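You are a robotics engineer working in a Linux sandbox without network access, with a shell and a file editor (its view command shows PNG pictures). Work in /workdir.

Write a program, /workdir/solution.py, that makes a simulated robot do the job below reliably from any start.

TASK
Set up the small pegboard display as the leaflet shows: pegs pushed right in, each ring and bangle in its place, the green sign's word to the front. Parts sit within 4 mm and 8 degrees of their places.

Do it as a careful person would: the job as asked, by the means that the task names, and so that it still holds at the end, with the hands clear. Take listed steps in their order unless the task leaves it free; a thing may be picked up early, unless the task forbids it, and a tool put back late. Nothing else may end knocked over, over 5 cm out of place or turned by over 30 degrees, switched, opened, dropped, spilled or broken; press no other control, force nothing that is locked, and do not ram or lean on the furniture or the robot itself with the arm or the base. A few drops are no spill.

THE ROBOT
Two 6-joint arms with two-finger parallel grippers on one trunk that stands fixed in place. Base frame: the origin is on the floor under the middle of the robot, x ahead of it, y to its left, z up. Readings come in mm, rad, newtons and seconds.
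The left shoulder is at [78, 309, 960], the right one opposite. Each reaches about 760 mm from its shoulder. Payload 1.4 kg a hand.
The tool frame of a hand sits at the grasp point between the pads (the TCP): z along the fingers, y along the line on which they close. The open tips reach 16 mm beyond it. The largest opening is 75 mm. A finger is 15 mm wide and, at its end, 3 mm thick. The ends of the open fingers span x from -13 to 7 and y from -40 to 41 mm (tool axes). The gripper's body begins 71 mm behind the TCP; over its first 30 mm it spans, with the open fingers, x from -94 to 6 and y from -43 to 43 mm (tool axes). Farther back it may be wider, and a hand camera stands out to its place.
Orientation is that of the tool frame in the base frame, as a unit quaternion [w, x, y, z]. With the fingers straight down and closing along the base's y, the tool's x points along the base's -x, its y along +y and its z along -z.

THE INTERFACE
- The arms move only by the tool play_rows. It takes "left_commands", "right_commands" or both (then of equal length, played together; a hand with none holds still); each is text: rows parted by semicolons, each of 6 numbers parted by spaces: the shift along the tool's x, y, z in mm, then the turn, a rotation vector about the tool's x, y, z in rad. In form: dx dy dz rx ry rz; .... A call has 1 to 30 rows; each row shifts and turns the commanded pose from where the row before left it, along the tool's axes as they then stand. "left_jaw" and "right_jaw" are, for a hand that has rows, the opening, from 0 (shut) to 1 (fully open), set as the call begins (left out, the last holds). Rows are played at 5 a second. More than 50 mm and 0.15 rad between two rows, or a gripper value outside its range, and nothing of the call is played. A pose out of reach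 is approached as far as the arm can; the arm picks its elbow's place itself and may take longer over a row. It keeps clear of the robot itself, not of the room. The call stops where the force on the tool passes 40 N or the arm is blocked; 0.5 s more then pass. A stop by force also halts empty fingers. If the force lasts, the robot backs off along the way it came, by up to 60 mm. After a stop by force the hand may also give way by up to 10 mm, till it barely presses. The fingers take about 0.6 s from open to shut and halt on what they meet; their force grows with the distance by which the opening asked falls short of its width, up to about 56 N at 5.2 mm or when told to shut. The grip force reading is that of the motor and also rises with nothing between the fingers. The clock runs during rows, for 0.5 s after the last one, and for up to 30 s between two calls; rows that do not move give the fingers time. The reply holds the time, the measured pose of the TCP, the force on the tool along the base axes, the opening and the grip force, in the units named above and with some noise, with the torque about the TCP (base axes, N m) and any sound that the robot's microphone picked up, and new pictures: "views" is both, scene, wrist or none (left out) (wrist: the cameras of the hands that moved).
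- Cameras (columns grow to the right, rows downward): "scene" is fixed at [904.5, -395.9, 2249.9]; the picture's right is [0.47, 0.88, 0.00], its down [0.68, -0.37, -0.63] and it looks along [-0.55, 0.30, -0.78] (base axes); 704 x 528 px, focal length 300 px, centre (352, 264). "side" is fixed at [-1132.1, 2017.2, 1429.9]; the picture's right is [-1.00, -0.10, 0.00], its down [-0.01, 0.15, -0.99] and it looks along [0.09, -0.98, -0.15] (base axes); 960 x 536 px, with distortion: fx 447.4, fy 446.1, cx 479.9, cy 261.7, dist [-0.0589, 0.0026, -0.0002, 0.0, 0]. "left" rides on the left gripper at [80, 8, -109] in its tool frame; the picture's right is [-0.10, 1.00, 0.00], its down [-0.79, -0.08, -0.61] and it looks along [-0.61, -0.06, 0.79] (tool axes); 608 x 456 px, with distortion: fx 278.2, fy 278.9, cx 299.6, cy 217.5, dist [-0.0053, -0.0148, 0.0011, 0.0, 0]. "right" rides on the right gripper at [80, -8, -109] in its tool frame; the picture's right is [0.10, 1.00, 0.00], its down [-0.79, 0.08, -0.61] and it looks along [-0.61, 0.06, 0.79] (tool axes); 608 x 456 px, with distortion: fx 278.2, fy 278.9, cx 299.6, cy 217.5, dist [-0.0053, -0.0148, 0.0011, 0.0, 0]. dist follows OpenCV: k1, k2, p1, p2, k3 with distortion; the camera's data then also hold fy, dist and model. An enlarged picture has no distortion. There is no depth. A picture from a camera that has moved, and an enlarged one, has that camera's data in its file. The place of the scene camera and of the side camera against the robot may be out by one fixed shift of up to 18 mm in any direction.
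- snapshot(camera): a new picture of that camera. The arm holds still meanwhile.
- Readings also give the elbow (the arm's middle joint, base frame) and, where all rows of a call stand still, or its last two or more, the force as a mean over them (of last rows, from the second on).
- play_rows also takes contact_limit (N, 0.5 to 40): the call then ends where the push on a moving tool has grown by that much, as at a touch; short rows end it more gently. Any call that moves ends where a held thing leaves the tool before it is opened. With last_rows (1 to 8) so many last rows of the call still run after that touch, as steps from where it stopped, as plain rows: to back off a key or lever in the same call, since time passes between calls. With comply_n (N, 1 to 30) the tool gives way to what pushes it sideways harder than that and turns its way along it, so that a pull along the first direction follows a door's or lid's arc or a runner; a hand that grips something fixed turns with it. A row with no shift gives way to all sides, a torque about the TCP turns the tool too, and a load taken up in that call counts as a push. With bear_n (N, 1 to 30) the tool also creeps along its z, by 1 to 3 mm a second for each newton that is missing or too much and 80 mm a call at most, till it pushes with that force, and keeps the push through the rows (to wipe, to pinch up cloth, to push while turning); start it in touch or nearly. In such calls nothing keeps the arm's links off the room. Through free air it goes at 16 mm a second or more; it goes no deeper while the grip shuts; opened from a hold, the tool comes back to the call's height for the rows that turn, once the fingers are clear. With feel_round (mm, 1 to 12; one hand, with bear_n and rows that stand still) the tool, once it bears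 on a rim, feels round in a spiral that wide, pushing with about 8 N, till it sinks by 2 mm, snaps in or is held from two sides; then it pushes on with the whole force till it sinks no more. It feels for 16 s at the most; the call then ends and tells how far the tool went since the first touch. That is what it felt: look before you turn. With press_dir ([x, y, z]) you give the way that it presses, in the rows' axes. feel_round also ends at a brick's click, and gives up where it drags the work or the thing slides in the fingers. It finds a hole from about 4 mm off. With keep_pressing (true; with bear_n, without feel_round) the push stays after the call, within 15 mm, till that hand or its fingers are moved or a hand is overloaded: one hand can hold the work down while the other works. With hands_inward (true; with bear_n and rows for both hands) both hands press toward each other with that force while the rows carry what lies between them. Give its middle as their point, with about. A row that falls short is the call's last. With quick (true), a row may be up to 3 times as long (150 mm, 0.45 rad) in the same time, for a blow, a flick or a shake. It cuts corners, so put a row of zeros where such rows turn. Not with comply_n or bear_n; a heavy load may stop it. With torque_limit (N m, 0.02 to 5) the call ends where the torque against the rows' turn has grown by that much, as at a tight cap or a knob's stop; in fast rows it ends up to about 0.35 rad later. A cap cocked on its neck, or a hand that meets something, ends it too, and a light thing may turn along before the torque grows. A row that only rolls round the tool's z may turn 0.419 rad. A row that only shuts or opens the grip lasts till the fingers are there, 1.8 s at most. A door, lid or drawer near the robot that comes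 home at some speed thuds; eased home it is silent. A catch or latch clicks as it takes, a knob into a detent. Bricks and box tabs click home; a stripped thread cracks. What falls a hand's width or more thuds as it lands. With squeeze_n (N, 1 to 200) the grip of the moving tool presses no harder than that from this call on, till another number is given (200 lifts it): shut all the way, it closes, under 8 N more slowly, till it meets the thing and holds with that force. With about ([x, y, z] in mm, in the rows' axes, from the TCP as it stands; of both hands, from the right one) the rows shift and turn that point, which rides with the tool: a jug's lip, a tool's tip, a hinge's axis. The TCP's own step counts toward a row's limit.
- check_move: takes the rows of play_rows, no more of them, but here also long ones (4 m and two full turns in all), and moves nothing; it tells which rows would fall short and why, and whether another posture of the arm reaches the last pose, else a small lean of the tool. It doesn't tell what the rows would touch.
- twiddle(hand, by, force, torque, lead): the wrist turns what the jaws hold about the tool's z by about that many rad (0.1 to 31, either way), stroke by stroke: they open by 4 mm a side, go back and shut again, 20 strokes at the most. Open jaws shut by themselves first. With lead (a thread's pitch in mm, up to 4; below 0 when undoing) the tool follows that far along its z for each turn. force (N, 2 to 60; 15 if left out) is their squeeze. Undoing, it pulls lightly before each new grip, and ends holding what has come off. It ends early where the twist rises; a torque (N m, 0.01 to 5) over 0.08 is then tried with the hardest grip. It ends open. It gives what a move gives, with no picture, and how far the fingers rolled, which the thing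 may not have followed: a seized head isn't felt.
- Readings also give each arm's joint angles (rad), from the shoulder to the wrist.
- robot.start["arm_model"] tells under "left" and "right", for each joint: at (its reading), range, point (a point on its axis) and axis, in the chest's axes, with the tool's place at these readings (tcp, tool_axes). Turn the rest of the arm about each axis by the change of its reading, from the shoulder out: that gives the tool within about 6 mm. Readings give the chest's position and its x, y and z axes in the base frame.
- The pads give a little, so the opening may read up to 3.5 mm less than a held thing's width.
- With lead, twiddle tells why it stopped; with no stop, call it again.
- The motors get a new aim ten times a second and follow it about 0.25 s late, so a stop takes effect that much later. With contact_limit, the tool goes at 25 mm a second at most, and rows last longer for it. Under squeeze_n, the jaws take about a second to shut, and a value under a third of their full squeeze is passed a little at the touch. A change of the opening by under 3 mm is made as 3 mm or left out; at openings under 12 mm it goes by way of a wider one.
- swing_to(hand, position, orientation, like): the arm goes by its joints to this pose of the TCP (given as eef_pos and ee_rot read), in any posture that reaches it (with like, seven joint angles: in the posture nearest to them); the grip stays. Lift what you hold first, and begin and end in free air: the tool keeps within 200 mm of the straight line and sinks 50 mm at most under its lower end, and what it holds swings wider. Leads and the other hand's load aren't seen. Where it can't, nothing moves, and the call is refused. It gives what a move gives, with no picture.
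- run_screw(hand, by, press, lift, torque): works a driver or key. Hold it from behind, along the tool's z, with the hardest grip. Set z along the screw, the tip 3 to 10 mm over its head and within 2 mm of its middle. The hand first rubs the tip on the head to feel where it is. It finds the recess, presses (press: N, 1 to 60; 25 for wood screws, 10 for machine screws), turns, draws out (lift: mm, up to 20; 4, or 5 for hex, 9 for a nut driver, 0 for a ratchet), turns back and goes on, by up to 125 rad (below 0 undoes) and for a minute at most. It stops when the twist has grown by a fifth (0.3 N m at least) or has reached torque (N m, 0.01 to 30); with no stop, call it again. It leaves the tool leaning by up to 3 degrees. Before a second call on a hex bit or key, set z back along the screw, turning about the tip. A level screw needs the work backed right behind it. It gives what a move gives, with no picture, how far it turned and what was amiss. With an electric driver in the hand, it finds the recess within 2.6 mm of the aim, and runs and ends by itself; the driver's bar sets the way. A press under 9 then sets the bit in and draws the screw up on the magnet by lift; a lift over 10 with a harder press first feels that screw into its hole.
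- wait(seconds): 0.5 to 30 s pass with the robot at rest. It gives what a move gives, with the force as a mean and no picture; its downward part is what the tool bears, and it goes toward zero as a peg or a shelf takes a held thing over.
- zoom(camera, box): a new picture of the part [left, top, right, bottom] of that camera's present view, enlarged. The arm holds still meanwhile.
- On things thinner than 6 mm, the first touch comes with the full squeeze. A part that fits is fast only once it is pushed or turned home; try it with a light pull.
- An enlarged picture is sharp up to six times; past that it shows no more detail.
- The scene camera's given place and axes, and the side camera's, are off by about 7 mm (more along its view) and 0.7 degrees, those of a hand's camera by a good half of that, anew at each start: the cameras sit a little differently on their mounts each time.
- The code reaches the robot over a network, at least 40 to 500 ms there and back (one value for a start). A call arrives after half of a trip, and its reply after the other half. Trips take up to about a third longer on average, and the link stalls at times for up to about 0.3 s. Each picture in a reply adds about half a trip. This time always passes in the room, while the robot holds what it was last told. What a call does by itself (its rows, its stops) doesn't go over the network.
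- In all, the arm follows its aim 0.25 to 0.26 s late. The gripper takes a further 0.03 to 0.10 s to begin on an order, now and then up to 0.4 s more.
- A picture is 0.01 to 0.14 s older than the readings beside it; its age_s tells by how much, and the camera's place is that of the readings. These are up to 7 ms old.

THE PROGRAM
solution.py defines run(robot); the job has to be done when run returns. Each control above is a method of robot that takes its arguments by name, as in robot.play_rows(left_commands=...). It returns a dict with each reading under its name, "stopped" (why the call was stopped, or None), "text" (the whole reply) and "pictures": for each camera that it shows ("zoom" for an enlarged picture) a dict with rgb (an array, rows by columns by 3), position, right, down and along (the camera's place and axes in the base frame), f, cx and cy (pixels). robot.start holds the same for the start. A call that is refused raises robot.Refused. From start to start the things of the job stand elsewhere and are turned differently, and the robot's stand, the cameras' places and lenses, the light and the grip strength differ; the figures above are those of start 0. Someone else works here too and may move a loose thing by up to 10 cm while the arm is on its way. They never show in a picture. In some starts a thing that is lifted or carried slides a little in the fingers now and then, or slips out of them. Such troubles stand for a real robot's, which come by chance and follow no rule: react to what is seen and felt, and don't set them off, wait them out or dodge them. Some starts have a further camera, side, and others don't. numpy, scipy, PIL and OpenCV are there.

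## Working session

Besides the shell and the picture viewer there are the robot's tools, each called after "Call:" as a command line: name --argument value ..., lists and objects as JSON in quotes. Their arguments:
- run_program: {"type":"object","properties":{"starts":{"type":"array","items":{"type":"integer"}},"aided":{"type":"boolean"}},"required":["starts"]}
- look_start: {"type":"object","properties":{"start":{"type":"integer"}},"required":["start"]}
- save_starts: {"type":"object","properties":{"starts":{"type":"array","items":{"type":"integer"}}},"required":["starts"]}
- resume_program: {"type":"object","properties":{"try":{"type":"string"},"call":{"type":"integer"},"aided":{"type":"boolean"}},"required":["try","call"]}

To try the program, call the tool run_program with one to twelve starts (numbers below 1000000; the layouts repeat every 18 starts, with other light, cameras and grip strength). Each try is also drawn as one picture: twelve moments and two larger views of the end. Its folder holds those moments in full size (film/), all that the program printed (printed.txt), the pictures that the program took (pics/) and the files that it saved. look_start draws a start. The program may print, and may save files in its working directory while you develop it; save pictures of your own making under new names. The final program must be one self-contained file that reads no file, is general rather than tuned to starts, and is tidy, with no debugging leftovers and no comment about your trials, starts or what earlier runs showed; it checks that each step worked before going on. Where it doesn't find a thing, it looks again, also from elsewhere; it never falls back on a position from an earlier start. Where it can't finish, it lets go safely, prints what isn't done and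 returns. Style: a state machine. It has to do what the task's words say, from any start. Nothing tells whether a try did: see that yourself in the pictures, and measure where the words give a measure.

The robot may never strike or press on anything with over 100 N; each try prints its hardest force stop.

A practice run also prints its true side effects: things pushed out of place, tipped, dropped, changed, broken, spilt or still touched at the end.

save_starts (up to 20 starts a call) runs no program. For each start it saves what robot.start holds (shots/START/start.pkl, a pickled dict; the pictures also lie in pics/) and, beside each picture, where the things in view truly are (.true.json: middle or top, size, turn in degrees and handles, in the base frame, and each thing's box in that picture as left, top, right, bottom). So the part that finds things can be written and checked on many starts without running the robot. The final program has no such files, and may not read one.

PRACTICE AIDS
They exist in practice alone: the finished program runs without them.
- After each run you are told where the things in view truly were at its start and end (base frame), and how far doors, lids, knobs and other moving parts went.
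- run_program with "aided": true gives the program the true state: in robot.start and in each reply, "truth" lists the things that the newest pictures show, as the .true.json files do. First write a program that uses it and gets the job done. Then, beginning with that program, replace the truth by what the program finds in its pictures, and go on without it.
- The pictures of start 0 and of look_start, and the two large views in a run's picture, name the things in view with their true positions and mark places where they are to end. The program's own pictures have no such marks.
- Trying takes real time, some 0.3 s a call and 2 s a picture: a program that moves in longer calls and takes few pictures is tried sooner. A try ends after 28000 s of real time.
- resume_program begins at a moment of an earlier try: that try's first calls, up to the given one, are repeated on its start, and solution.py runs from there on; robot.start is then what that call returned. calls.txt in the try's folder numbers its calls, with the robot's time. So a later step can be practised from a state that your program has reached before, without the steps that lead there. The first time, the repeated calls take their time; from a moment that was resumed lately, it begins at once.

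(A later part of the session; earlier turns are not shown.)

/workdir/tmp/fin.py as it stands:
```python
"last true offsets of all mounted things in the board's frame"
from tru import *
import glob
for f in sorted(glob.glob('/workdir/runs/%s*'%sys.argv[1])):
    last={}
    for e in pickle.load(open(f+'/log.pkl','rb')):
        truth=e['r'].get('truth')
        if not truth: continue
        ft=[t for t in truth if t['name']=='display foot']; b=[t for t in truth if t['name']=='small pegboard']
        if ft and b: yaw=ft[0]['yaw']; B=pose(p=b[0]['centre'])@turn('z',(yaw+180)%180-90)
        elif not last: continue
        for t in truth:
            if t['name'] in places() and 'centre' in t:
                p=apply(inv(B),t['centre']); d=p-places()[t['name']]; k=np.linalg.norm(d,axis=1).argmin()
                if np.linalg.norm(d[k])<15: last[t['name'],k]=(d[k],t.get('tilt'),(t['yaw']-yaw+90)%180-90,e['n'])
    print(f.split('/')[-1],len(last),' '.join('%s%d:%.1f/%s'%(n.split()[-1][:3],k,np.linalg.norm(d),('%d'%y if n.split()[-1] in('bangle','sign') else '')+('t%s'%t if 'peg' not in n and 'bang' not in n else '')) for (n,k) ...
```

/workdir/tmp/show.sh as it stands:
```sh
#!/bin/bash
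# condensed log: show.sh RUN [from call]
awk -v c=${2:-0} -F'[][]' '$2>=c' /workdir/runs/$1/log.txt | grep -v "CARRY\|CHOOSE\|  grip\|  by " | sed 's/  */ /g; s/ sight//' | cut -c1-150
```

```bash
cd /workdir; export OMP_NUM_THREADS=1 OPENBLAS_NUM_THREADS=1; python tmp/fin.py 072; python tmp/fin2.py 072 | grep "^(" | cut -c1-90; bash tmp/show.sh 072_start139 150 | head -75 | cut -c1-135
```

```text
072_start135 14 peg0:2.7/ peg1:1.7/ peg2:1.5/ peg3:3.0/ peg4:4.3/ peg5:4.2/ ban0:2.9/-4 ban1:1.7/0 ban3:1.8/-1 con0:2.9/t3 con1:2.8/t3 she0:2.6/t3 rin0:2.9/t2 rin1:2.8/t2
072_start136 9 peg0:2.7/ peg1:2.7/ peg2:1.9/ peg3:1.8/ peg4:1.8/ peg5:1.8/ con0:3.4/t3 con1:2.9/t3 she0:3.8/t3
072_start137 14 peg0:2.7/ peg1:2.6/ peg2:1.5/ peg3:2.2/ peg4:2.1/ peg5:4.1/ ban0:2.9/6 ban1:2.1/21 ban3:2.6/5 con0:4.4/t4 con1:3.6/t4 she0:3.3/t4 rin0:4.9/t4 rin1:3.6/t3
072_start138 16 peg0:5.1/ peg1:2.9/ peg2:2.1/ peg3:1.8/ peg4:2.5/ peg5:3.0/ sig0:2.0/0t1 ban0:1.7/-1 ban1:2.3/30 ban2:2.1/14 ban3:1.7/1 con0:5.9/t4 con1:6.0/t4 she0:3.7/t4 rin0:6.5/t5 rin1:6.0/t3
072_start139 0 
072_start140 15 peg0:2.9/ peg1:2.6/ peg2:1.9/ peg3:2.9/ peg4:2.5/ peg5:2.6/ ban0:1.7/3 ban1:2.2/3 ban2:2.9/10 ban3:1.6/5 con0:4.1/t4 con1:3.2/t4 she0:3.1/t4 rin0:5.0/t3 rin1:3.2/t1
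072_start141 15 peg0:2.8/ peg1:2.6/ peg2:1.5/ peg3:2.0/ peg4:2.2/ peg5:1.9/ ban0:2.4/-5 ban1:2.4/29 ban2:2.1/6 ban3:1.7/1 con0:5.2/t4 con1:4.5/t4 she0:3.3/t4 rin0:5.2/t2 rin1:5.8/t3
072_start142 15 peg0:2.6/ peg1:2.5/ peg2:1.6/ peg3:3.2/ peg4:2.0/ peg5:3.1/ ban0:1.7/-2 ban1:2.3/-8 ban2:2.6/6 ban3:1.6/4 con0:3.0/t4 con1:3.7/t4 she0:3.2/t4 rin0:3.1/t5 rin1:3.7/t2
('display peg', np.int64(0)) 6 [-1.6 -0.2 -2.5] [1.3 0.5 0. ]
('display peg', np.int64(1)) 6 [-0.6 -0.2 -2.3] [0.2 0.4 0.4]
('display peg', np.int64(2)) 6 [-0.4  0.1 -1.5] [0.4 0.6 0. ]
('display peg', np.int64(3)) 6 [-1.7  0.1 -1.7] [0.6 0.8 0.4]
('display peg', np.int64(4)) 6 [-1.9 -0.1 -1.7] [0.8 0.4 0.4]
('display peg', np.int64(5)) 6 [-2.2  0.3 -2. ] [1.  0.7 0.5]
('foot', 0) 6 [  -6.8   -0.  -107. ] [0.4 0.7 0. ]
('header sign', np.int64(0)) 1 [-1.7  1.1  0.2] [0. 0. 0.]
('resin bangle', np.int64(0)) 6 [-0.9 -0.2 -1.5] [1.  1.1 0. ]
('resin bangle', np.int64(1)) 6 [-0.7 -0.9 -1.5] [0.5 0.9 0. ]
('resin bangle', np.int64(2)) 4 [-1.3  0.2 -1.5] [0.7 1.2 0. ]
('resin bangle', np.int64(3)) 6 [-0.2 -0.1 -1.5] [0.4 1.  0. ]
('ring cone', np.int64(0)) 6 [-2.7  0.  -2.8] [1.2 1.6 0.5]
('ring cone', np.int64(1)) 6 [-2.2  0.6 -2.7] [1.7 1.3 0.4]
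('ring shelf', np.int64(0)) 6 [-0.3 -0.1 -2.8] [1.2 0.8 0.4]
('wide band ring', np.int64(0)) 6 [-3.2  0.1 -2.8] [1.4 1.5 0.5]
('wide band ring', np.int64(1)) 6 [-2.3  0.7 -2.8] [1.8 1.3 0.5]
[152] PLACE board 552s
[157] foot sup 0.98/0.99 n 245 d [-0.5 3.2 0.2] [0.2 0.2 0.7] err [ 0.6 1.6 -0.9]
[157] board held sup 0.98/0.99 n 414 d [-0.3 -0.4 -0.7] [-0.1 -0.1 -0.2] err [-0.2 0.4 0.5]
[160] foot sup 0.85/0.98 n 247 d [ 0.6 -0.2 -0. ] [ 0.1 -0.1 0.1] err [ 1.1 1.5 -0.9]
[160] board held sup 0.97/0.97 n 453 d [-0.6 -1.1 0.5] [ 0.1 -0. 0. ] err [-0.7 0.4 -0.1]
[171] settle 0.55 in 10
[185] foot sup 0.98/1.00 n 171 d [ 0.4 2.2 -0.8] [ 0.3 -0. 0.5] err [ 0.7 0.7 -0.8]
[185] board held sup 0.95/0.97 n 434 d [0.9 1.1 0. ] [-0.1 0.5 -0.2] err [ 0.8 0.4 -0.4]
[186] TROUBLE the left arm refuses: row 1 steps farther than a row can; nothing moved ['place', 'sink_board', 'rock_down', 'wiggle', 's
[186] RECOVER board 634s
[193] settle 13.69 in 5
[196] PLACE board 658s
[202] foot sup 0.99/0.99 n 286 d [-12.9 4.6 0.1] [-0.1 0.1 0.3] err [-0.1 0.6 -0.7]
[202] board held sup 0.97/0.99 n 383 d [-0.5 -0.1 1.2] [ 0. -1.2 0.1] err [-0.1 0. 0.4]
[205] foot sup 0.99/0.99 n 223 d [ 0.3 0.1 -0.2] [ 0. -0. -0.] err [ 0.2 0.7 -0.9]
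[205] board held sup 0.94/0.97 n 434 d [-1.5 -1.1 0.5] [ 0.1 -0.1 0. ] err [-0.1 0.2 -0.2]
[210] settle 0.58 in 5
[212] foot sup 0.83/0.99 n 222 d [ 0.3 0.1 -0.2] [0.1 0. 0.1] err [ 0.5 0.8 -1.1]
[212] board held sup 0.96/0.96 n 474 d [1.3 0.7 0.1] [ 0.1 0.1 -0.1] err [-0.5 0.5 0.4]
[217] settle 0.95 in 4
[231] foot sup 0.98/0.99 n 148 d [ 0.5 1.1 -0.7] [0.2 0.1 0.3] err [ 1. 0.5 -0.7]
[231] board held sup 0.95/0.98 n 456 d [-0.4 0.2 -0. ] [-0.1 0.5 -0. ] err [ 0.5 0.4 -0. ]
[232] TROUBLE the left arm refuses: row 1 steps farther than a row can; nothing moved ['place', 'sink_board', 'rock_down', 'wiggle', 's
[232] RECOVER board 726s
[234] TROUBLE the left arm was held up ['recover', 'withdraw', 'move']
[234] RECOVER board 731s
[237] PLACE board 735s
[244] foot sup 0.96/0.98 n 243 d [-1.9 5.3 0. ] [ 0. 0. -0.7] err [ 1.2 0.9 -0.7]
[244] board held FAILED sup 0.30/0.35 n 379 d [-7. -2.7 3.9] [-0.2 -1.5 -1.4] err [-2.3 -1.6 2.1]
[244] board held sup 0.96/1.00 n 374 d [-5. -0. 5.4] [-0.2 -4.8 0.1] err [-0.1 0.1 -0.3]
[247] foot sup 0.98/0.99 n 243 d [-0.3 0.2 0. ] [-0. -0. 0.] err [ 0.9 1.1 -0.7]
[247] board held sup 0.93/0.91 n 426 d [-0.9 -1.2 -0.4] [ 0.1 -0.1 0.1] err [0.2 0.1 0.6]
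[250] settle 1.25 in 3
[252] foot sup 0.85/0.99 n 243 d [-0.4 0.5 0.2] [0.1 0.1 0. ] err [ 0.6 1.6 -0.5]
[252] board held sup 0.95/0.96 n 435 d [ 0.6 0.8 -0.5] [ 0.1 -0. 0. ] err [-0.7 0.3 0.7]
[255] settle 1.49 in 2
[269] foot sup 0.98/0.99 n 161 d [-0.7 2.3 -0.6] [0.2 0. 0.4] err [ 0.1 1.3 -0.6]
[269] board held sup 0.95/0.97 n 442 d [ 1.3 0.6 -0.1] [-0.1 0.9 -0.2] err [-0.2 1.2 0.3]
[270] TROUBLE the left arm refuses: row 1 steps farther than a row can; nothing moved ['place', 'sink_board', 'rock_down', 'wiggle', 's
[270] RECOVER board 805s
[277] settle 15.65 in 5
[280] PLACE board 825s
[286] foot FAILED sup 0.35/0.39 n 288 d [-10.1 15.4 0.1] [-0.1 0. -1.4] err [15.3 9.9 -0.5]
[286] foot sup 0.94/0.94 n 273 d [-24.9 5.1 0. ] [-0.2 0.1 -1.3] err [ 0.3 -0.1 -0.5]
[286] board held sup 0.94/0.99 n 363 d [-2.5 -0. 3.2] [ 0. -2.2 0.1] err [ 0.6 -0.1 -0.3]
[289] foot sup 0.99/0.99 n 210 d [ 0.1 0.1 -0.1] [ 0. -0. -0.] err [ 0.4 -0.1 -0.6]
[289] board held sup 0.96/0.98 n 423 d [-1.7 -0.7 0.1] [ 0. -0.2 0.1] err [ 0.4 -0.8 0.2]
[294] settle 7.68 in 5
[296] foot sup 0.98/0.99 n 211 d [-0.3 0.1 0.1] [ 0. -0. 0.] err [ 0.2 0. -0.6]
[296] board held sup 0.88/0.98 n 463 d [ 0.7 0.6 -0.6] [-0. 0. -0.] err [-0.2 -0.7 -0.4]
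[300] settle 7.41 in 4
[302] foot sup 1.00/1.00 n 210 d [0.2 0.1 0.1] [ 0. -0. -0.] err [ 0.3 0.1 -0.5]
[302] board held sup 0.87/0.97 n 461 d [ 0.1 -0.1 0.1] [0.1 0. 0. ] err [ 0.3 0.2 -0.2]
[307] settle 0.68 in 5
[316] settle 0.81 in 8
[330] foot sup 0.99/0.99 n 159 d [-0.5 1.6 -0.5] [0.2 0.1 0.2] err [-0. 0.3 -0.5]
[330] board held sup 0.95/0.99 n 481 d [ 1.1 0.4 -0.2] [-0.1 0.7 -0.1] err [ 0. 0.5 -0.4]
[334] CHECK board 914s
[336] foot sup 0.99/0.99 n 158 d [ 0.2 0.1 -0.3] [ 0. -0. 0.] err [ 0.2 0.4 -0.8]
[336] board sup 0.84/0.99 n 478 d [-1.1 0.1 0.8] [ 0. -0.2 -0.1] err [ 0.1 -0.1 0.5]
[336] misfit 0.5 mm 0.2 deg [-0.4 -0.21 -0. ]
[336] PICK peg 916s
[336] TROUBLE no hand can take the peg ['pick']
[336] RECOVER peg 920s
[336] SEARCH peg 920s
[346] PICK peg 940s
[346] TROUBLE no hand can take the peg ['pick']
[346] RECOVER peg 944s
[346] SEARCH peg 944s
[355] PICK peg 963s
[355] TROUBLE no hand can take the peg ['pick']
[355] RECOVER peg 967s
[355] SEARCH peg 967s
[364] PICK peg 986s
[364] TROUBLE no hand can take the peg ['pick']
```

```bash
cd /workdir; f(){ n=$(grep "TROUBLE" runs/$1/log.txt | sed -n "$2p" | awk -F'[][]' '{print $2}'); bash tmp/show.sh $1 $((n-$4)) | head -$3 | cut -c1-125; echo; }; f 072_start136 1 26 18; f 072_start135 1 12 12; f 072_start141 1 10 12
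```

```text
[1217] ring sup 0.95/0.95 n 133 d [-0.3 0.3 -0.3] [ 0.2 -0.3 0. ] err [1.1 2. 0.2]
[1217] PICK ring 1880s
[1221] ring sup 0.24/1.00 n 172 d [-0.1 0.1 -0.1] [-0. -0. -0.] err [0.9 2.1 0.1]
[1224] ring sup 0.78/0.92 n 169 d [-1. -0.8 -0.9] [0.1 0.1 0.1] err [-0.1 1.4 -0.7]
[1229] settle 8.83 in 4
[1231] TROUBLE the ring is not where it was ['pick']
[1231] RECOVER ring 1891s
[1233] SEARCH ring 1893s
[1243] PICK ring 1907s
[1249] ring sup 0.23/0.99 n 171 d [ 1.6 0.5 -0.3] [-0. -0. 0.] err [1.8 0.6 0.4]
[1252] ring sup 0.74/0.91 n 169 d [-0.7 -0.6 -0.7] [ 0.3 -0.1 -0. ] err [ 1. 0.1 -0.3]
[1257] settle 7.63 in 4
[1259] TROUBLE the ring is not where it was ['pick']
[1259] RECOVER ring 1922s
[1261] SEARCH ring 1924s
[1271] PICK ring 1938s
[1277] ring sup 0.23/1.00 n 171 d [ 0.9 0.1 -0.7] [-0.3 -0.2 0.1] err [ 0.6 -0.1 -0.1]
[1280] ring sup 0.74/0.91 n 168 d [-0.1 0.7 -0.3] [ 0.3 -0. -0. ] err [ 0.4 0.6 -0.4]
[1285] settle 7.61 in 4
[1287] TROUBLE the ring is not where it was ['pick']
[1287] RECOVER ring 1953s
[1289] SEARCH ring 1955s
[1299] PICK ring 1970s
[1305] ring sup 0.27/1.00 n 171 d [ 0.9 -0.2 -0.4] [-0.1 -0. 0. ] err [ 1. 0. -0.1]
[1308] ring sup 0.75/0.89 n 169 d [-0.1 0.2 -0.5] [ 0.2 0. -0. ] err [ 0.9 0.3 -0.6]
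[1313] settle 8.58 in 4

[788] ring sup 0.87/0.88 n 157 d [ 2.4 -0.7 0. ] [-0.1 0.1 0.2] err [ 2.2 -0.9 0.1]
[791] ring sup 0.87/0.90 n 160 d [-0.2 0.3 0.6] [-0.1 -0.3 -0. ] err [ 2. -0.7 0.7]
[796] settle 12.49 in 4
[798] TROUBLE the ring is not where it was ['pick']
[798] RECOVER ring 1435s
[800] SEARCH ring 1436s
[809] PICK ring 1449s
[813] ring sup 0.91/0.99 n 171 d [ 0.4 -1.2 -1.1] [ 0.1 -0.4 -0.1] err [ 0.9 -0.4 -0.5]
[816] ring sup 0.84/0.89 n 169 d [ 0.2 -0.1 0.4] [ 0. -0. -0.] err [ 1.1 -0.4 -0.1]
[821] settle 4.08 in 4
[826] ring held sup 0.93/0.97 n 115 d [ 0.5 0.5 -0. ] [-0.5 0. -0.5] err [ 0.8 -0.9 -0.2]
[826] PLACE ring 1462s

[907] settle 0.66 in 2
[913] ring sup 0.96/0.96 n 138 d [0. 0.7 0.1] [ 0.6 -0.1 0. ] err [-0.1 1.5 0.6]
[913] PICK ring 1578s
[918] ring FAILED sup 0.00/0.00 n 171 d [-0.8 -0.9 -0. ] [-0. 0. 0.] err [-25.9 -85.4 0.6]
[918] ring FAILED sup 0.00/0.00 n 152 d [ 7.6 -2.4 -0. ] [-0. 0. 0.] err [-17.6 -87.1 0.6]
[918] TROUBLE the ring is not where it was ['pick', 'approach']
[918] RECOVER ring 1584s
[919] SEARCH ring 1585s
[928] PICK ring 1598s
[932] ring sup 0.73/0.98 n 171 d [-1.4 0.7 0.3] [ 0.2 0.1 -0.1] err [-0.3 0.8 -0.5]
```

```bash
cd /workdir; ls; wc -l dev/*.py
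```

```text
dev
pics
runs
shots
solution.py
start0
tmp
   360 dev/act.py
   223 dev/cal.py
   604 dev/core.py
   126 dev/dbg.py
   185 dev/find.py
   708 dev/job.py
   731 dev/plan.py
    25 dev/rec.py
   257 dev/see.py
    39 dev/tmplook.py
    17 dev/tmpsurvey.py
    38 dev/tmpx.py
  3313 total
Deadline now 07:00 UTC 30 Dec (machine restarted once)
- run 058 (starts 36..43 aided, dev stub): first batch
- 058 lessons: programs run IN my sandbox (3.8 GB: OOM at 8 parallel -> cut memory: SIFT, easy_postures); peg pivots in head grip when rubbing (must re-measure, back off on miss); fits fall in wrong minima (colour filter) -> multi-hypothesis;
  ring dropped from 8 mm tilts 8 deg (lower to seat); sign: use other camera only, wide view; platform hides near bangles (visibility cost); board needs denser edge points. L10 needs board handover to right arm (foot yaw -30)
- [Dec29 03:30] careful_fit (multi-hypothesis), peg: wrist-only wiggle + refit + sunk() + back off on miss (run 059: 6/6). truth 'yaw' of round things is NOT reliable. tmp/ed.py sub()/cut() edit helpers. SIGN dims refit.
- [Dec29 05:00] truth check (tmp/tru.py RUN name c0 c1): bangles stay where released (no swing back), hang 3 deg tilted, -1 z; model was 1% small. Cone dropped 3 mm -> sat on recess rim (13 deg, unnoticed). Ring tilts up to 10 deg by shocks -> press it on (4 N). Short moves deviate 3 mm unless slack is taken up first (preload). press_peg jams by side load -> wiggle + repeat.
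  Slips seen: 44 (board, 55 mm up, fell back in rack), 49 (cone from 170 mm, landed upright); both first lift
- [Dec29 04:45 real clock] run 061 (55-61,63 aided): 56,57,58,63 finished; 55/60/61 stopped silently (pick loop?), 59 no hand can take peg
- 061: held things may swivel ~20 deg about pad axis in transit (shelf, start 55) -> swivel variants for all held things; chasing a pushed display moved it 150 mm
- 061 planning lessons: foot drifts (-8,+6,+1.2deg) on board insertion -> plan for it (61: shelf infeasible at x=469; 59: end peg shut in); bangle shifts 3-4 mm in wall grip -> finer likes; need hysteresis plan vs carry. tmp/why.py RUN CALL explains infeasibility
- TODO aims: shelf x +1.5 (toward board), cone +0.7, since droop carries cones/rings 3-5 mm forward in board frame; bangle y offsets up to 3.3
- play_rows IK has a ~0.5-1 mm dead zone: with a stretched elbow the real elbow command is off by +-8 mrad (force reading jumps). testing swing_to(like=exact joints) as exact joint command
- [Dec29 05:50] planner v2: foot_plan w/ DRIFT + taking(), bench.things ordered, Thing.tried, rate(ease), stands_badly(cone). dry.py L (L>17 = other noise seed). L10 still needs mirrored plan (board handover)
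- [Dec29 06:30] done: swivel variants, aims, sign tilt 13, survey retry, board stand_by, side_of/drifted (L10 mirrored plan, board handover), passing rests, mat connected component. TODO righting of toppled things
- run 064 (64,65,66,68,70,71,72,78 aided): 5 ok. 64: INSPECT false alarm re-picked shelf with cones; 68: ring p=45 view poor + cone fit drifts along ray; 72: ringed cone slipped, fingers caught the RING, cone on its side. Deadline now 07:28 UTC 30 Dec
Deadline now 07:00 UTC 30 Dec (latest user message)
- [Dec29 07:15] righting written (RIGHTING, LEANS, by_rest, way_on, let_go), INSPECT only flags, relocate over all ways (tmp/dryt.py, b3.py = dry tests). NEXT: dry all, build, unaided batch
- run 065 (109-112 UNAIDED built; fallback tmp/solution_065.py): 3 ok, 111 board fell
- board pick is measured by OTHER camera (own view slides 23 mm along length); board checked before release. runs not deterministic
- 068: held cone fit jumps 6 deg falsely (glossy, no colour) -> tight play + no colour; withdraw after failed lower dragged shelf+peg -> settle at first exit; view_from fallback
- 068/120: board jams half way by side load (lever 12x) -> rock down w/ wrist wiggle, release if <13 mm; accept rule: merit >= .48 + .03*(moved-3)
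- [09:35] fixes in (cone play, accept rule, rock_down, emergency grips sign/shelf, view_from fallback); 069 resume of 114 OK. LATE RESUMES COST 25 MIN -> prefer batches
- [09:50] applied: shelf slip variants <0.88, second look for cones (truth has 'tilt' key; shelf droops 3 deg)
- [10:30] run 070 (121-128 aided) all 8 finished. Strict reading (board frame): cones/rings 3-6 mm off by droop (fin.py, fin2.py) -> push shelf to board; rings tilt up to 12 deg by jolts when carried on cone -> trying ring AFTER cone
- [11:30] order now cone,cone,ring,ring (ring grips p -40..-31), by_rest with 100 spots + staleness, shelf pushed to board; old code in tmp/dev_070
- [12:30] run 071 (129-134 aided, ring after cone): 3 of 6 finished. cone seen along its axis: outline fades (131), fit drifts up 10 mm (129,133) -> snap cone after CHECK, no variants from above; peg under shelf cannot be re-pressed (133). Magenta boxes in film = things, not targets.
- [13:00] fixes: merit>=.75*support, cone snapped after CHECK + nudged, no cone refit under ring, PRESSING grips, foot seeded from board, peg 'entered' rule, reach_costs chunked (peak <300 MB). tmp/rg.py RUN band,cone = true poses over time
```

```bash
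cd /workdir; cat dev/act.py
```

```text
from plan import *
#BEGIN


# ---------------------------------------------------------------- looking

# How freely a mounted thing may shift (mm) along and turn (degrees) about the display's axes.
PLAY = {"board": (3, 3, 1, 0.3, 1.5, 1), "peg": (4, 0.3, 0.3, 0.1, 1.2, 0.8), "shelf": (3, 0.7, 0.7, 0.5, 2, 1),
        "cone": (2, 2, 0.7, 2, 2, 0.1), "ring": (0.7, 0.7, 2.5, 4, 4, 0.1), "bangle": (4, 1, 0.7, 0.1, 3, 5),
        "sign": (0.7, 4, 1.5, 1.5, 2, 0.5)}
# The same for things that are held, in the tool's axes.
HELD_PLAY = {"peg": (1.2, 0.6, 1.2, 2.5, 5, 0.1), "bangle": (2, 0.8, 2, 4, 2.5, 1.5), "cone": (1.2, 0.6, 1.2, 0.6, 0.8, 0.6)}


class Lost(Trouble):
    """A thing is not where it was thought to be."""

    def __init__(self, thing, text="the %s is not where it was"):
        super().__init__(text % thing.kind)
        self.thing = thing


def around(thing, margin):
    return apply(thing.pose, CORNERS * (thing.shape.half + margin))


def picture(arm, points=None):
    """A picture from the hand at rest, enlarged round some points if they are given."""
    arm.rest(2)
    if points is not None:
        wide = View(arm, arm.robot.start["pictures"][arm.name])
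        pixels = np.clip(wide.project(points), 0, wide.size)
        half = np.clip(np.max(np.ptp(pixels, axis=0) / wide.size), 1 / 6, 1) * wide.size / 2
        middle = np.clip((pixels.min(0) + pixels.max(0)) / 2, half, wide.size - half)
        if half[0] < 0.42 * wide.size[0]:
            box = [int(v) for v in np.r_[middle - half, middle + half]]
            return View(arm, arm.robot.zoom(camera=arm.name, box=box)["pictures"]["zoom"])
    return View(arm, arm.robot.snapshot(camera=arm.name)["pictures"][arm.name])


def looseness(bench, thing, viewer, reach):
    """How freely a thing may shift (mm) and turn (degrees) along and about the axes of a frame, and that frame."""
    if thing.holder:
        play = HELD_PLAY.get(thing.family, (2, 0.8, 2, 1.5, 2.5, 1.5))
        return play if thing.holder is viewer else (2, 2, 2, 1.5, 1.5, 1.5), thing.holder.pose @ shift(z=8)
    if thing.carrier is None:
        return resting_play(thing.kind, thing.pose, reach)
    pivot = apply(thing.pose, {"board": (0, 0, -105), "peg": (0, 0, 28)}.get(thing.family, (0, 0, 0)))
    scale = max(reach / 9, 1) ** np.array([1, 1, 0, 0, 0, 1]) if thing is bench.board else 1
    return np.multiply(PLAY[thing.family], scale), pose(bench.foot.pose[:3, :3], pivot)


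def sight(bench, thing, views, reach=6.0):
    """Refits a thing where it is thought to be; tells whether the pictures bear it out, or None if it is hidden."""
    ringed = thing.kind == "cone" and len(bench.riders(thing)) > 1
    T, screens = thing.pose, bench.screens(*bench.riders(thing) if ringed else [thing], size=0)
    play, frame = looseness(bench, thing, views[0].arm, reach)

    def variants(best):
        """Other poses to start from: a held thing may have swivelled or slid between the pads, long things also fit
        fairly well when slid along, a cone may stand on the rim of its recess, and holes are found only from close by."""
        S, slips, poor = best.pose, [], best.merit < (0.55 if ringed else 0.88 if thing.kind == "shelf" else 0.7)
        if thing.holder and (thing.kind == "peg" or poor):
            slips = [turn("y", a) for a in (-16, -8, 8, 16)]
            if poor:
                slips += [turn("y", a) for a in (-32, -24, 24, 32)] + [shift(-6), shift(6), shift(z=6), shift(z=12)]
                slips += [turn("x", a) for a in (-4, 4) if thing.kind == "peg"]
            slips = [frame @ slip @ inv(frame) @ T for slip in slips]
        if thing.kind == "peg":
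            return slips + [S @ shift(z=z) for z in (-5, 5)]
        if thing.kind == "cone" and thing.carrier is bench.shelf:
            return [T @ shift(z=-22) @ turn(axis, a) @ shift(z=24) for axis in "xy" for a in (-9, 9)]
        if thing.carrier is bench.foot:
            ticks = 7 * np.arange(-(reach // 7), reach // 7 + 1)
            return [T @ shift(x, y) for x in ticks for y in ticks]
        slides = (-30, -20, -10, 10, 20, 30) if thing.carrier is None else (-6, 6) * (thing.kind == "sign")
        return slips + [S @ shift(y=y) for y in slides if thing.shape.half[1] > 60]

    # Between the fingers the glossy cone shows hardly any colour.
    colour = None if ringed or (thing.kind == "cone" and thing.holder) else thing.colour
    found = careful_fit(RINGED if ringed else thing.shape, colour, T, views, play, reach, screens, frame, variants)
    away = np.linalg.norm(found.pose[:3, 3] - T[:3, 3])
    if found.seen < 24:
        return None
    if found.merit < 0.48 + np.clip(0.03 * (away - 3), 0, 0.2):
        return False
    if thing.holder is views[0].arm and thing.kind != "peg":
        # A part that is half hidden is measured worse than it was in free air.
        thing.seen = max(thing.seen, found.seen)
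        if found.seen < 0.8 * thing.seen and away < 4:
            return True
    if thing.carrier is bench.foot:
        bench.foot.put(standing(spot_of(found.pose @ inv(SEAT))))
    thing.put(found.pose, thing.carrier)
    return True


def track(bench, thing, views, reach=6.0):
    """Sights a thing, and widens the search as long as the pictures speak against it."""
    shows = sight(bench, thing, views, reach)
    if shows is False and reach < (20 if thing.shape.half.max() > 100 else 12):
        return track(bench, thing, views, reach + min(reach, 8) + 2)
    return shows


def relocate(bench, thing, views, area):
    """Searches an area of the bench for a thing that has been moved or has fallen; tells whether it was found."""
    others = [t.pose[:3, 3] for t in bench.things if t is not thing and t.kind == thing.kind]
    screens, best, T = bench.screens(*bench.riders(thing)), 0.55, None
    for way in range(len(KINDS[thing.kind][2])):
        for found in find(thing.kind, views, area, len(others) + 1, screens, way=way):
            if all(np.linalg.norm(found.pose[:3, 3] - p) > 15 for p in others):
                fits = [refine(thing.kind, found.pose, [view], screens, 3.0) for view in views]
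                support = sum(f.support * f.seen for f in fits) / (sum(f.seen for f in fits) + 15)
                if support > best:
                    best, T = support, found.pose
    if T is None:
        return False
    if thing.kind == "sign":
        T = faced(T, views, screens)
    if thing.carrier is bench.foot:
        T = max(T @ thing.likes(), key=lambda S: S[:3, 0] @ thing.pose[:3, 0])
        bench.foot.put(standing(spot_of(T @ inv(SEAT))))
    thing.put(T, bench.foot if thing.carrier is bench.foot else None)
    return True


def vantage(arm, point, direction, distance, solids, screens):
    """A posture from which the hand's camera sees a point from about a direction and a distance."""
    random = np.random.default_rng(2)
    n = 4000
    back = unit(unit(np.array(direction, float)) + random.normal(0, 0.3, (n, 3)))
    away = distance * random.uniform(0.8, 1.4, n)
    across = unit(np.cross(back, random.normal(0, 1, (n, 3))))
    cameras = np.tile(np.eye(4), (n, 1, 1))
    cameras[:, :3] = np.stack([across, np.cross(-back, across), -back, point + away[:, None] * back], -1)
    q = arm.solve(cameras @ turn("x", -20) @ inv(arm.mount))
    cost = np.sum((back - unit(np.array(direction, float))) ** 2, 1) * 8 + np.log(away / distance) ** 2 * 6 + 0.1 * np.abs(q[:, 5])
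    order = np.array([k for k in np.argsort(cost) if arm.room(q[k]) > 0.08][:300], int)
    if len(order):
        order = order[(arm.clearance(q[order], solids) > 24) & (arm.apart(q[order]) > 40)]
    for k in order:
        if not hidden(cameras[k, :3, 3], point[None], screens)[0]:
            return q[k]
    return None


# ---------------------------------------------------------------- handling

FRICTION = 0.42
WEIGHTS = {"foot": 7.5, "board": 5.7, "shelf": 0.65, "sign": 0.9, "bangle": 0.2}


def holds(arm, grip):
    return grip.width - 4.5 < arm.gap < grip.width + 3


def attach(bench, thing, T, arm, grip):
    """Notes that an arm has taken a thing which lay at T; the pads have centred it."""
    local = inv(arm.pose) @ T
    local[1, 3] -= apply(local, grip.pose[:3, 3])[1]
    thing.put(arm.pose @ local, arm)
    thing.grip, thing.seen = grip, 0
    thing.tried[arm, grip] += 1
    bear(bench, thing)


def bear(bench, thing):
    """Has the arm allow for the bulk and the weight of what it holds."""
    arm = thing.holder
    arm.load = np.vstack([rider.balls(inv(arm.pose) @ rider.pose) for rider in bench.riders(thing)])
    arm.forces = {"weight": (thing.local[:3, 3], WEIGHTS.get(thing.family, 0.1) * UP)}


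def unload(arm):
    arm.load, arm.forces = np.zeros((0, 4)), {}


def move(arm, goal, step=15.0, **options):
    """Moves straight to a pose; a stop on the way is a trouble."""
    if not arm.line(goal, step, **options) or arm.short_of(goal):
        raise Trouble("the %s arm was held up" % arm.name)


def yield_to(arm, goal, step=4.0):
    """Aims at a pose without leading the joints, so that what the hand touches can guide it."""
    if not arm.send(arm.spaced([arm.aim(arm.to_read(arm.solve(goal)))], step)):
        raise Trouble("the %s arm was stopped" % arm.name)


def close_in(arm, goal, by, tolerance=1.2):
    """Brings the fingers exactly to a pose, coming from a shift of some millimetres."""
    move(arm, moved(goal, by), 10.0)
    arm.settle(goal, (0, 0, 10), tolerance, 25.0)


def tilted(thing, place, vertex, shift_by, about_x, about_y):
    """The tool pose with the held thing near its place, tilted about one of its vertices."""
    return place @ pose(p=np.add(vertex, shift_by)) @ turn("x", about_x) @ turn("y", about_y) @ pose(p=-vertex) @ inv(thing.local)


def seat_board(arm, board, place):
    """Puts one corner of the tilted board into the slot, against its corner, and then rights the board."""
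    vertex = np.array([-9, 130 * arm.sign, -117.5])
    tip, weight = apply(board.local, vertex), arm.forces["weight"]

    def at(x, y, depth, about_x, about_y):
        return tilted(board, place, vertex, (x, y * arm.sign, 28 - depth), -about_x * arm.sign, -about_y)

    move(arm, at(4, -5, -8, 3, 10))
    arm.settle(at(4, -5, -8, 3, 10), tip, 1.5, 100)
    move(arm, at(4, -5, 8, 3, 10), 3.0, learn=0)
    arm.forces["press"] = (tip, place[:3, :3] @ [-1.5, 1.5 * arm.sign, -1.5])
    for step in ((8, 3, 10), (9, 3, 7), (11, 3, 4), (13, 3, 2), (14, 3, 0), (15, 2, 0), (17, 1, 0), (22, 0, 0), (30, 0, 0)):
        yield_to(arm, at(0, 0, *step))
    arm.forces = {"weight": weight}
    yield_to(arm, at(0, 0, 40, 0, 0))
    arm.forces = {"press": (np.zeros(3), -12 * UP)}
    arm.rest()


def rock_down(arm, board, height):
    """Rocks a board that binds in its slot, so that its weight takes it down by the height that is left."""
    arm.forces = {}
    wiggle(arm, np.zeros(3), arm.pose, moved(arm.pose, -(height + 2) * UP), board.pose[:3, :2].T, 4.0)
    arm.rest(2)


def seat_sign(arm, sign, place):
    """Lays the front lip of the tilted sign against the board's face and then rights the sign."""
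    side = np.sign(inv(sign.local)[1, 3] - 100 * inv(sign.local)[1, 2] + 1e-6)
    vertex = np.array([-9.8, 70 * side, -22.3])
    tip = apply(sign.local, vertex)

    def at(x, depth, about_x, about_y):
        return tilted(sign, place, vertex, (x, 0, 14 - depth), -about_x * side, -about_y)

    move(arm, at(-5, -4, 2, 13))
    arm.settle(at(-5, -4, 2, 13), tip, 0.8, 70)
    for step in ((-5, 5.5, 2, 13), (3.5, 6, 2, 13), (3.5, 6.5, 2, 7), (3, 7.5, 2, 2), (3, 8, 2, 0), (2, 9, 1, 0),
                 (1.5, 11, 0, 0), (0.8, 13, 0, 0)):
        move(arm, at(*step), 3.0, learn=0)


def give(bench, peg):
    """How far the board may lean back at the height of a peg before it stands firm."""
    return 2.0 + 0.03 * (peg.pose[2, 3] - bench.foot.pose[2, 3])


def sunk(peg, view, place):
    """How deep a peg is in its hole, told by how much of its thin end shows against the board."""
    near, z = unit(apply(inv(peg.pose), view.eye) * [1, 1, 0]), np.arange(23.5, 38.6, 0.5)
    lines = [apply(peg.pose, 4.9 * near + z[:, None] * UP), apply(peg.pose, 7 * near + (z[:, None] - 22) * UP),
             apply(place, circle(21.5 * UP, *np.eye(3)[:2], 15.0, len(z))[0])]
    end, body, board = tint(view.sample(view.blurred(0.5), np.array(lines))) * [0.3, 1, 1]
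    showing = np.linalg.norm(end - np.median(board, 0), axis=1) - np.linalg.norm(end - np.median(body, 0), axis=1)
    return 38.8 - z[np.cumsum(np.r_[0, showing[:-1]]).argmax()]


def wiggle(arm, point, start, end, across, sway, phase=0.0, rows=28):
    """Goes from one pose to another while the wrist sways a point of the tool to all sides in the plane of two axes."""
    n = np.arange(1, rows + 1)
    heading, size = phase + np.pi * n / rows, sway * np.sin(np.pi * n / 3.5)
    path = arm.solve(np.array([moved(end, max(0, 1 - 1.4 * k / rows) * (start - end)[:3, 3]) for k in n]))
    levers = across @ jacobian(arm.base, arm.q, apply(arm.pose, point))[:3, 3:5]
    path[:, 3:5] += np.c_[np.cos(heading), np.sin(heading)] * size[:, None] @ np.linalg.pinv(levers, 0.15).T
    if not arm.send(arm.lead(path)[0][1::2]):
        raise Trouble("the %s arm was stopped" % arm.name)


def seat_peg(bench, arm, peg, place):
    """Rubs the peg's tip lightly on the hole and works it in; after a miss it backs off and aims anew.

    place() gives the peg's present place. Positions are those of the tip, from the mouth of the hole."""
    def at(position):
        return place() @ pose(p=position - 17.3 * UP) @ inv(peg.local)

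    def tip():
        return apply(peg.local, (0, 0, 38.8))

    def look():
        view = picture(arm, apply(peg.pose, CORNERS * [60, 60, 42] + [0, 0, 10]))
        if not holds(arm, peg.grip):
            raise Lost(peg)
        if not track(bench, bench.board, [view]):
            raise Lost(bench.board)
        sight(bench, peg, [view], 4.0)
        return view, apply(inv(place()) @ arm.pose, tip()) - 21.5 * UP

    # One camera tells the distance along its line of sight least well; a touch shows where the face seems to be.
    face, drift = -0.9, np.zeros(3)
    for attempt in range(7):
        move(arm, at(-5 * UP), 6.0, learn=0)
        ray = 21.5 * UP - apply(inv(place()), look()[0].eye)
        mouth = face * ray / ray[2]
        arm.settle(at(mouth - 1.5 * UP), tip(), 0.7, 20.0, tries=7)
        start, reached, stalls = mouth - drift, 0.0, 0
        arm.forces["press"] = (tip(), 1.0 * place()[:3, 2])
        while stalls < (3 if reached else 1):
            end = start + UP * (min(6.5, 17.5 - reached) if reached else give(bench, peg) / 2)
            wiggle(arm, tip(), at(start), at(end), place()[:3, :2].T, 3.3 + 0.3 * attempt + stalls, 0.9 * (attempt + stalls))
            view, start = look()
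            depth = sunk(peg, view, place())
            if min(depth, start[2] + 1.5) > 12:
                return
            entered = depth > 2.9 or (min(depth, start[2]) > 1.1 and np.hypot(*start[:2]) < 1.6)
            stalls, reached = (0, depth) if entered and depth > reached + 1 else (stalls + 1, reached)
        del arm.forces["press"]
        move(arm, moved(arm.pose, -(reached + 4) * place()[:3, 2]), 3.0, learn=0)
        if not reached:
            face = (face + np.clip(start[2], -2.5, 1.5)) / 2
            drift = np.clip(0.5 * drift + 0.3 * (start - mouth), -2, 2) * [1, 1, 0]
    raise Trouble("a peg does not find its hole")


def press_peg(bench, arm, peg, place, extra):
    """Pushes a peg right in with the tips of the shut fingers, which sway so that it does not bind."""
    axis, R, tip = place[:3, 2], arm.pose[:3, :3], np.array([5.0, 0, 16])
    home = pose(R, apply(place, (0, 0, -39)) - 1.5 * UP - R @ tip)
    clear = moved(home, (min((inv(place) @ peg.pose)[2, 3], 0) - 3.5) * axis)
    move(arm, moved(clear, -7 * axis))
    arm.grip(0, rows=4)
    arm.settle(clear, tip, 1.0, 10.0)
    wiggle(arm, tip, clear, moved(home, (0.6 * give(bench, peg) + extra) * axis), place[:3, :2].T, 1.5, rows=21)


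def lower(arm, thing, place, heights=(4.0, 0.0), push=0.0):
    """Brings the held thing down to its place, centring it at each of some heights, and pushes it on (N)."""
    goal, middle = place @ inv(thing.local), thing.local[:3, 3]
    move(arm, moved(goal, (heights[0] + 2) * UP), 6.0)
    for height in heights:
        limit, tries = (2.5 + 0.1 * height, 10) if height > 0 else (4.0, 3)
        if all(arm.settle(moved(goal, height * UP), middle, 0.8, 30.0, np.diag([1, 1, 0.6]), tries) > limit for _ in range(2)):
            raise Trouble("the %s does not come down to its place" % thing.kind)
    if push:
        arm.forces["press"] = (middle, -push * UP)
        arm.rest(3)


def drag(arm, foot, grip, way):
    """Slides the pinched foot along a way of spots. The arm bears part of its weight and makes up for the friction."""
    soles, ahead, aim = CORNERS[::2] * [50, 135, 17], np.zeros(3), spot_of(foot.pose)
    local = inv(arm.pose) @ foot.pose
    lift = 3.0 if abs(grip.pose[1, 3]) > 60 else 5.0
    shares = np.maximum(WEIGHTS["foot"] - lift * (1 + soles[:, 1] * grip.pose[1, 3] / 135 ** 2), 0) / 4
    for spot in list(way[4:-2:4]) + [way[-1]] * 3:
        headings = unit(apply(standing(spot), soles) - apply(foot.pose, soles))
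        arm.forces = dict(enumerate(zip(apply(local, soles), FRICTION * shares[:, None] * headings)))
        arm.forces["weight"] = (np.array([0, 0, 12.0]), lift * UP)
        path = arm.solve(standing(sweep(aim, spot + ahead)[1:]) @ inv(local))
        if arm.room(path).min() < -0.02 or not arm.follow(path, 6.0, learn=0):
            return
        aim = spot + ahead
        foot.put(standing(spot_of(arm.pose @ local)))
        lag = spot_gap(spot_of(foot.pose), spot)
        if not holds(arm, grip) or np.any(np.abs(lag) > [35, 35, 14]):
            return
        if np.all(spot == way[-1]) and np.all(np.abs(lag) < [3, 4, 1.2]):
            return
        ahead = np.clip(ahead + 0.8 * lag, [-20, -20, -10], [20, 20, 10])
```

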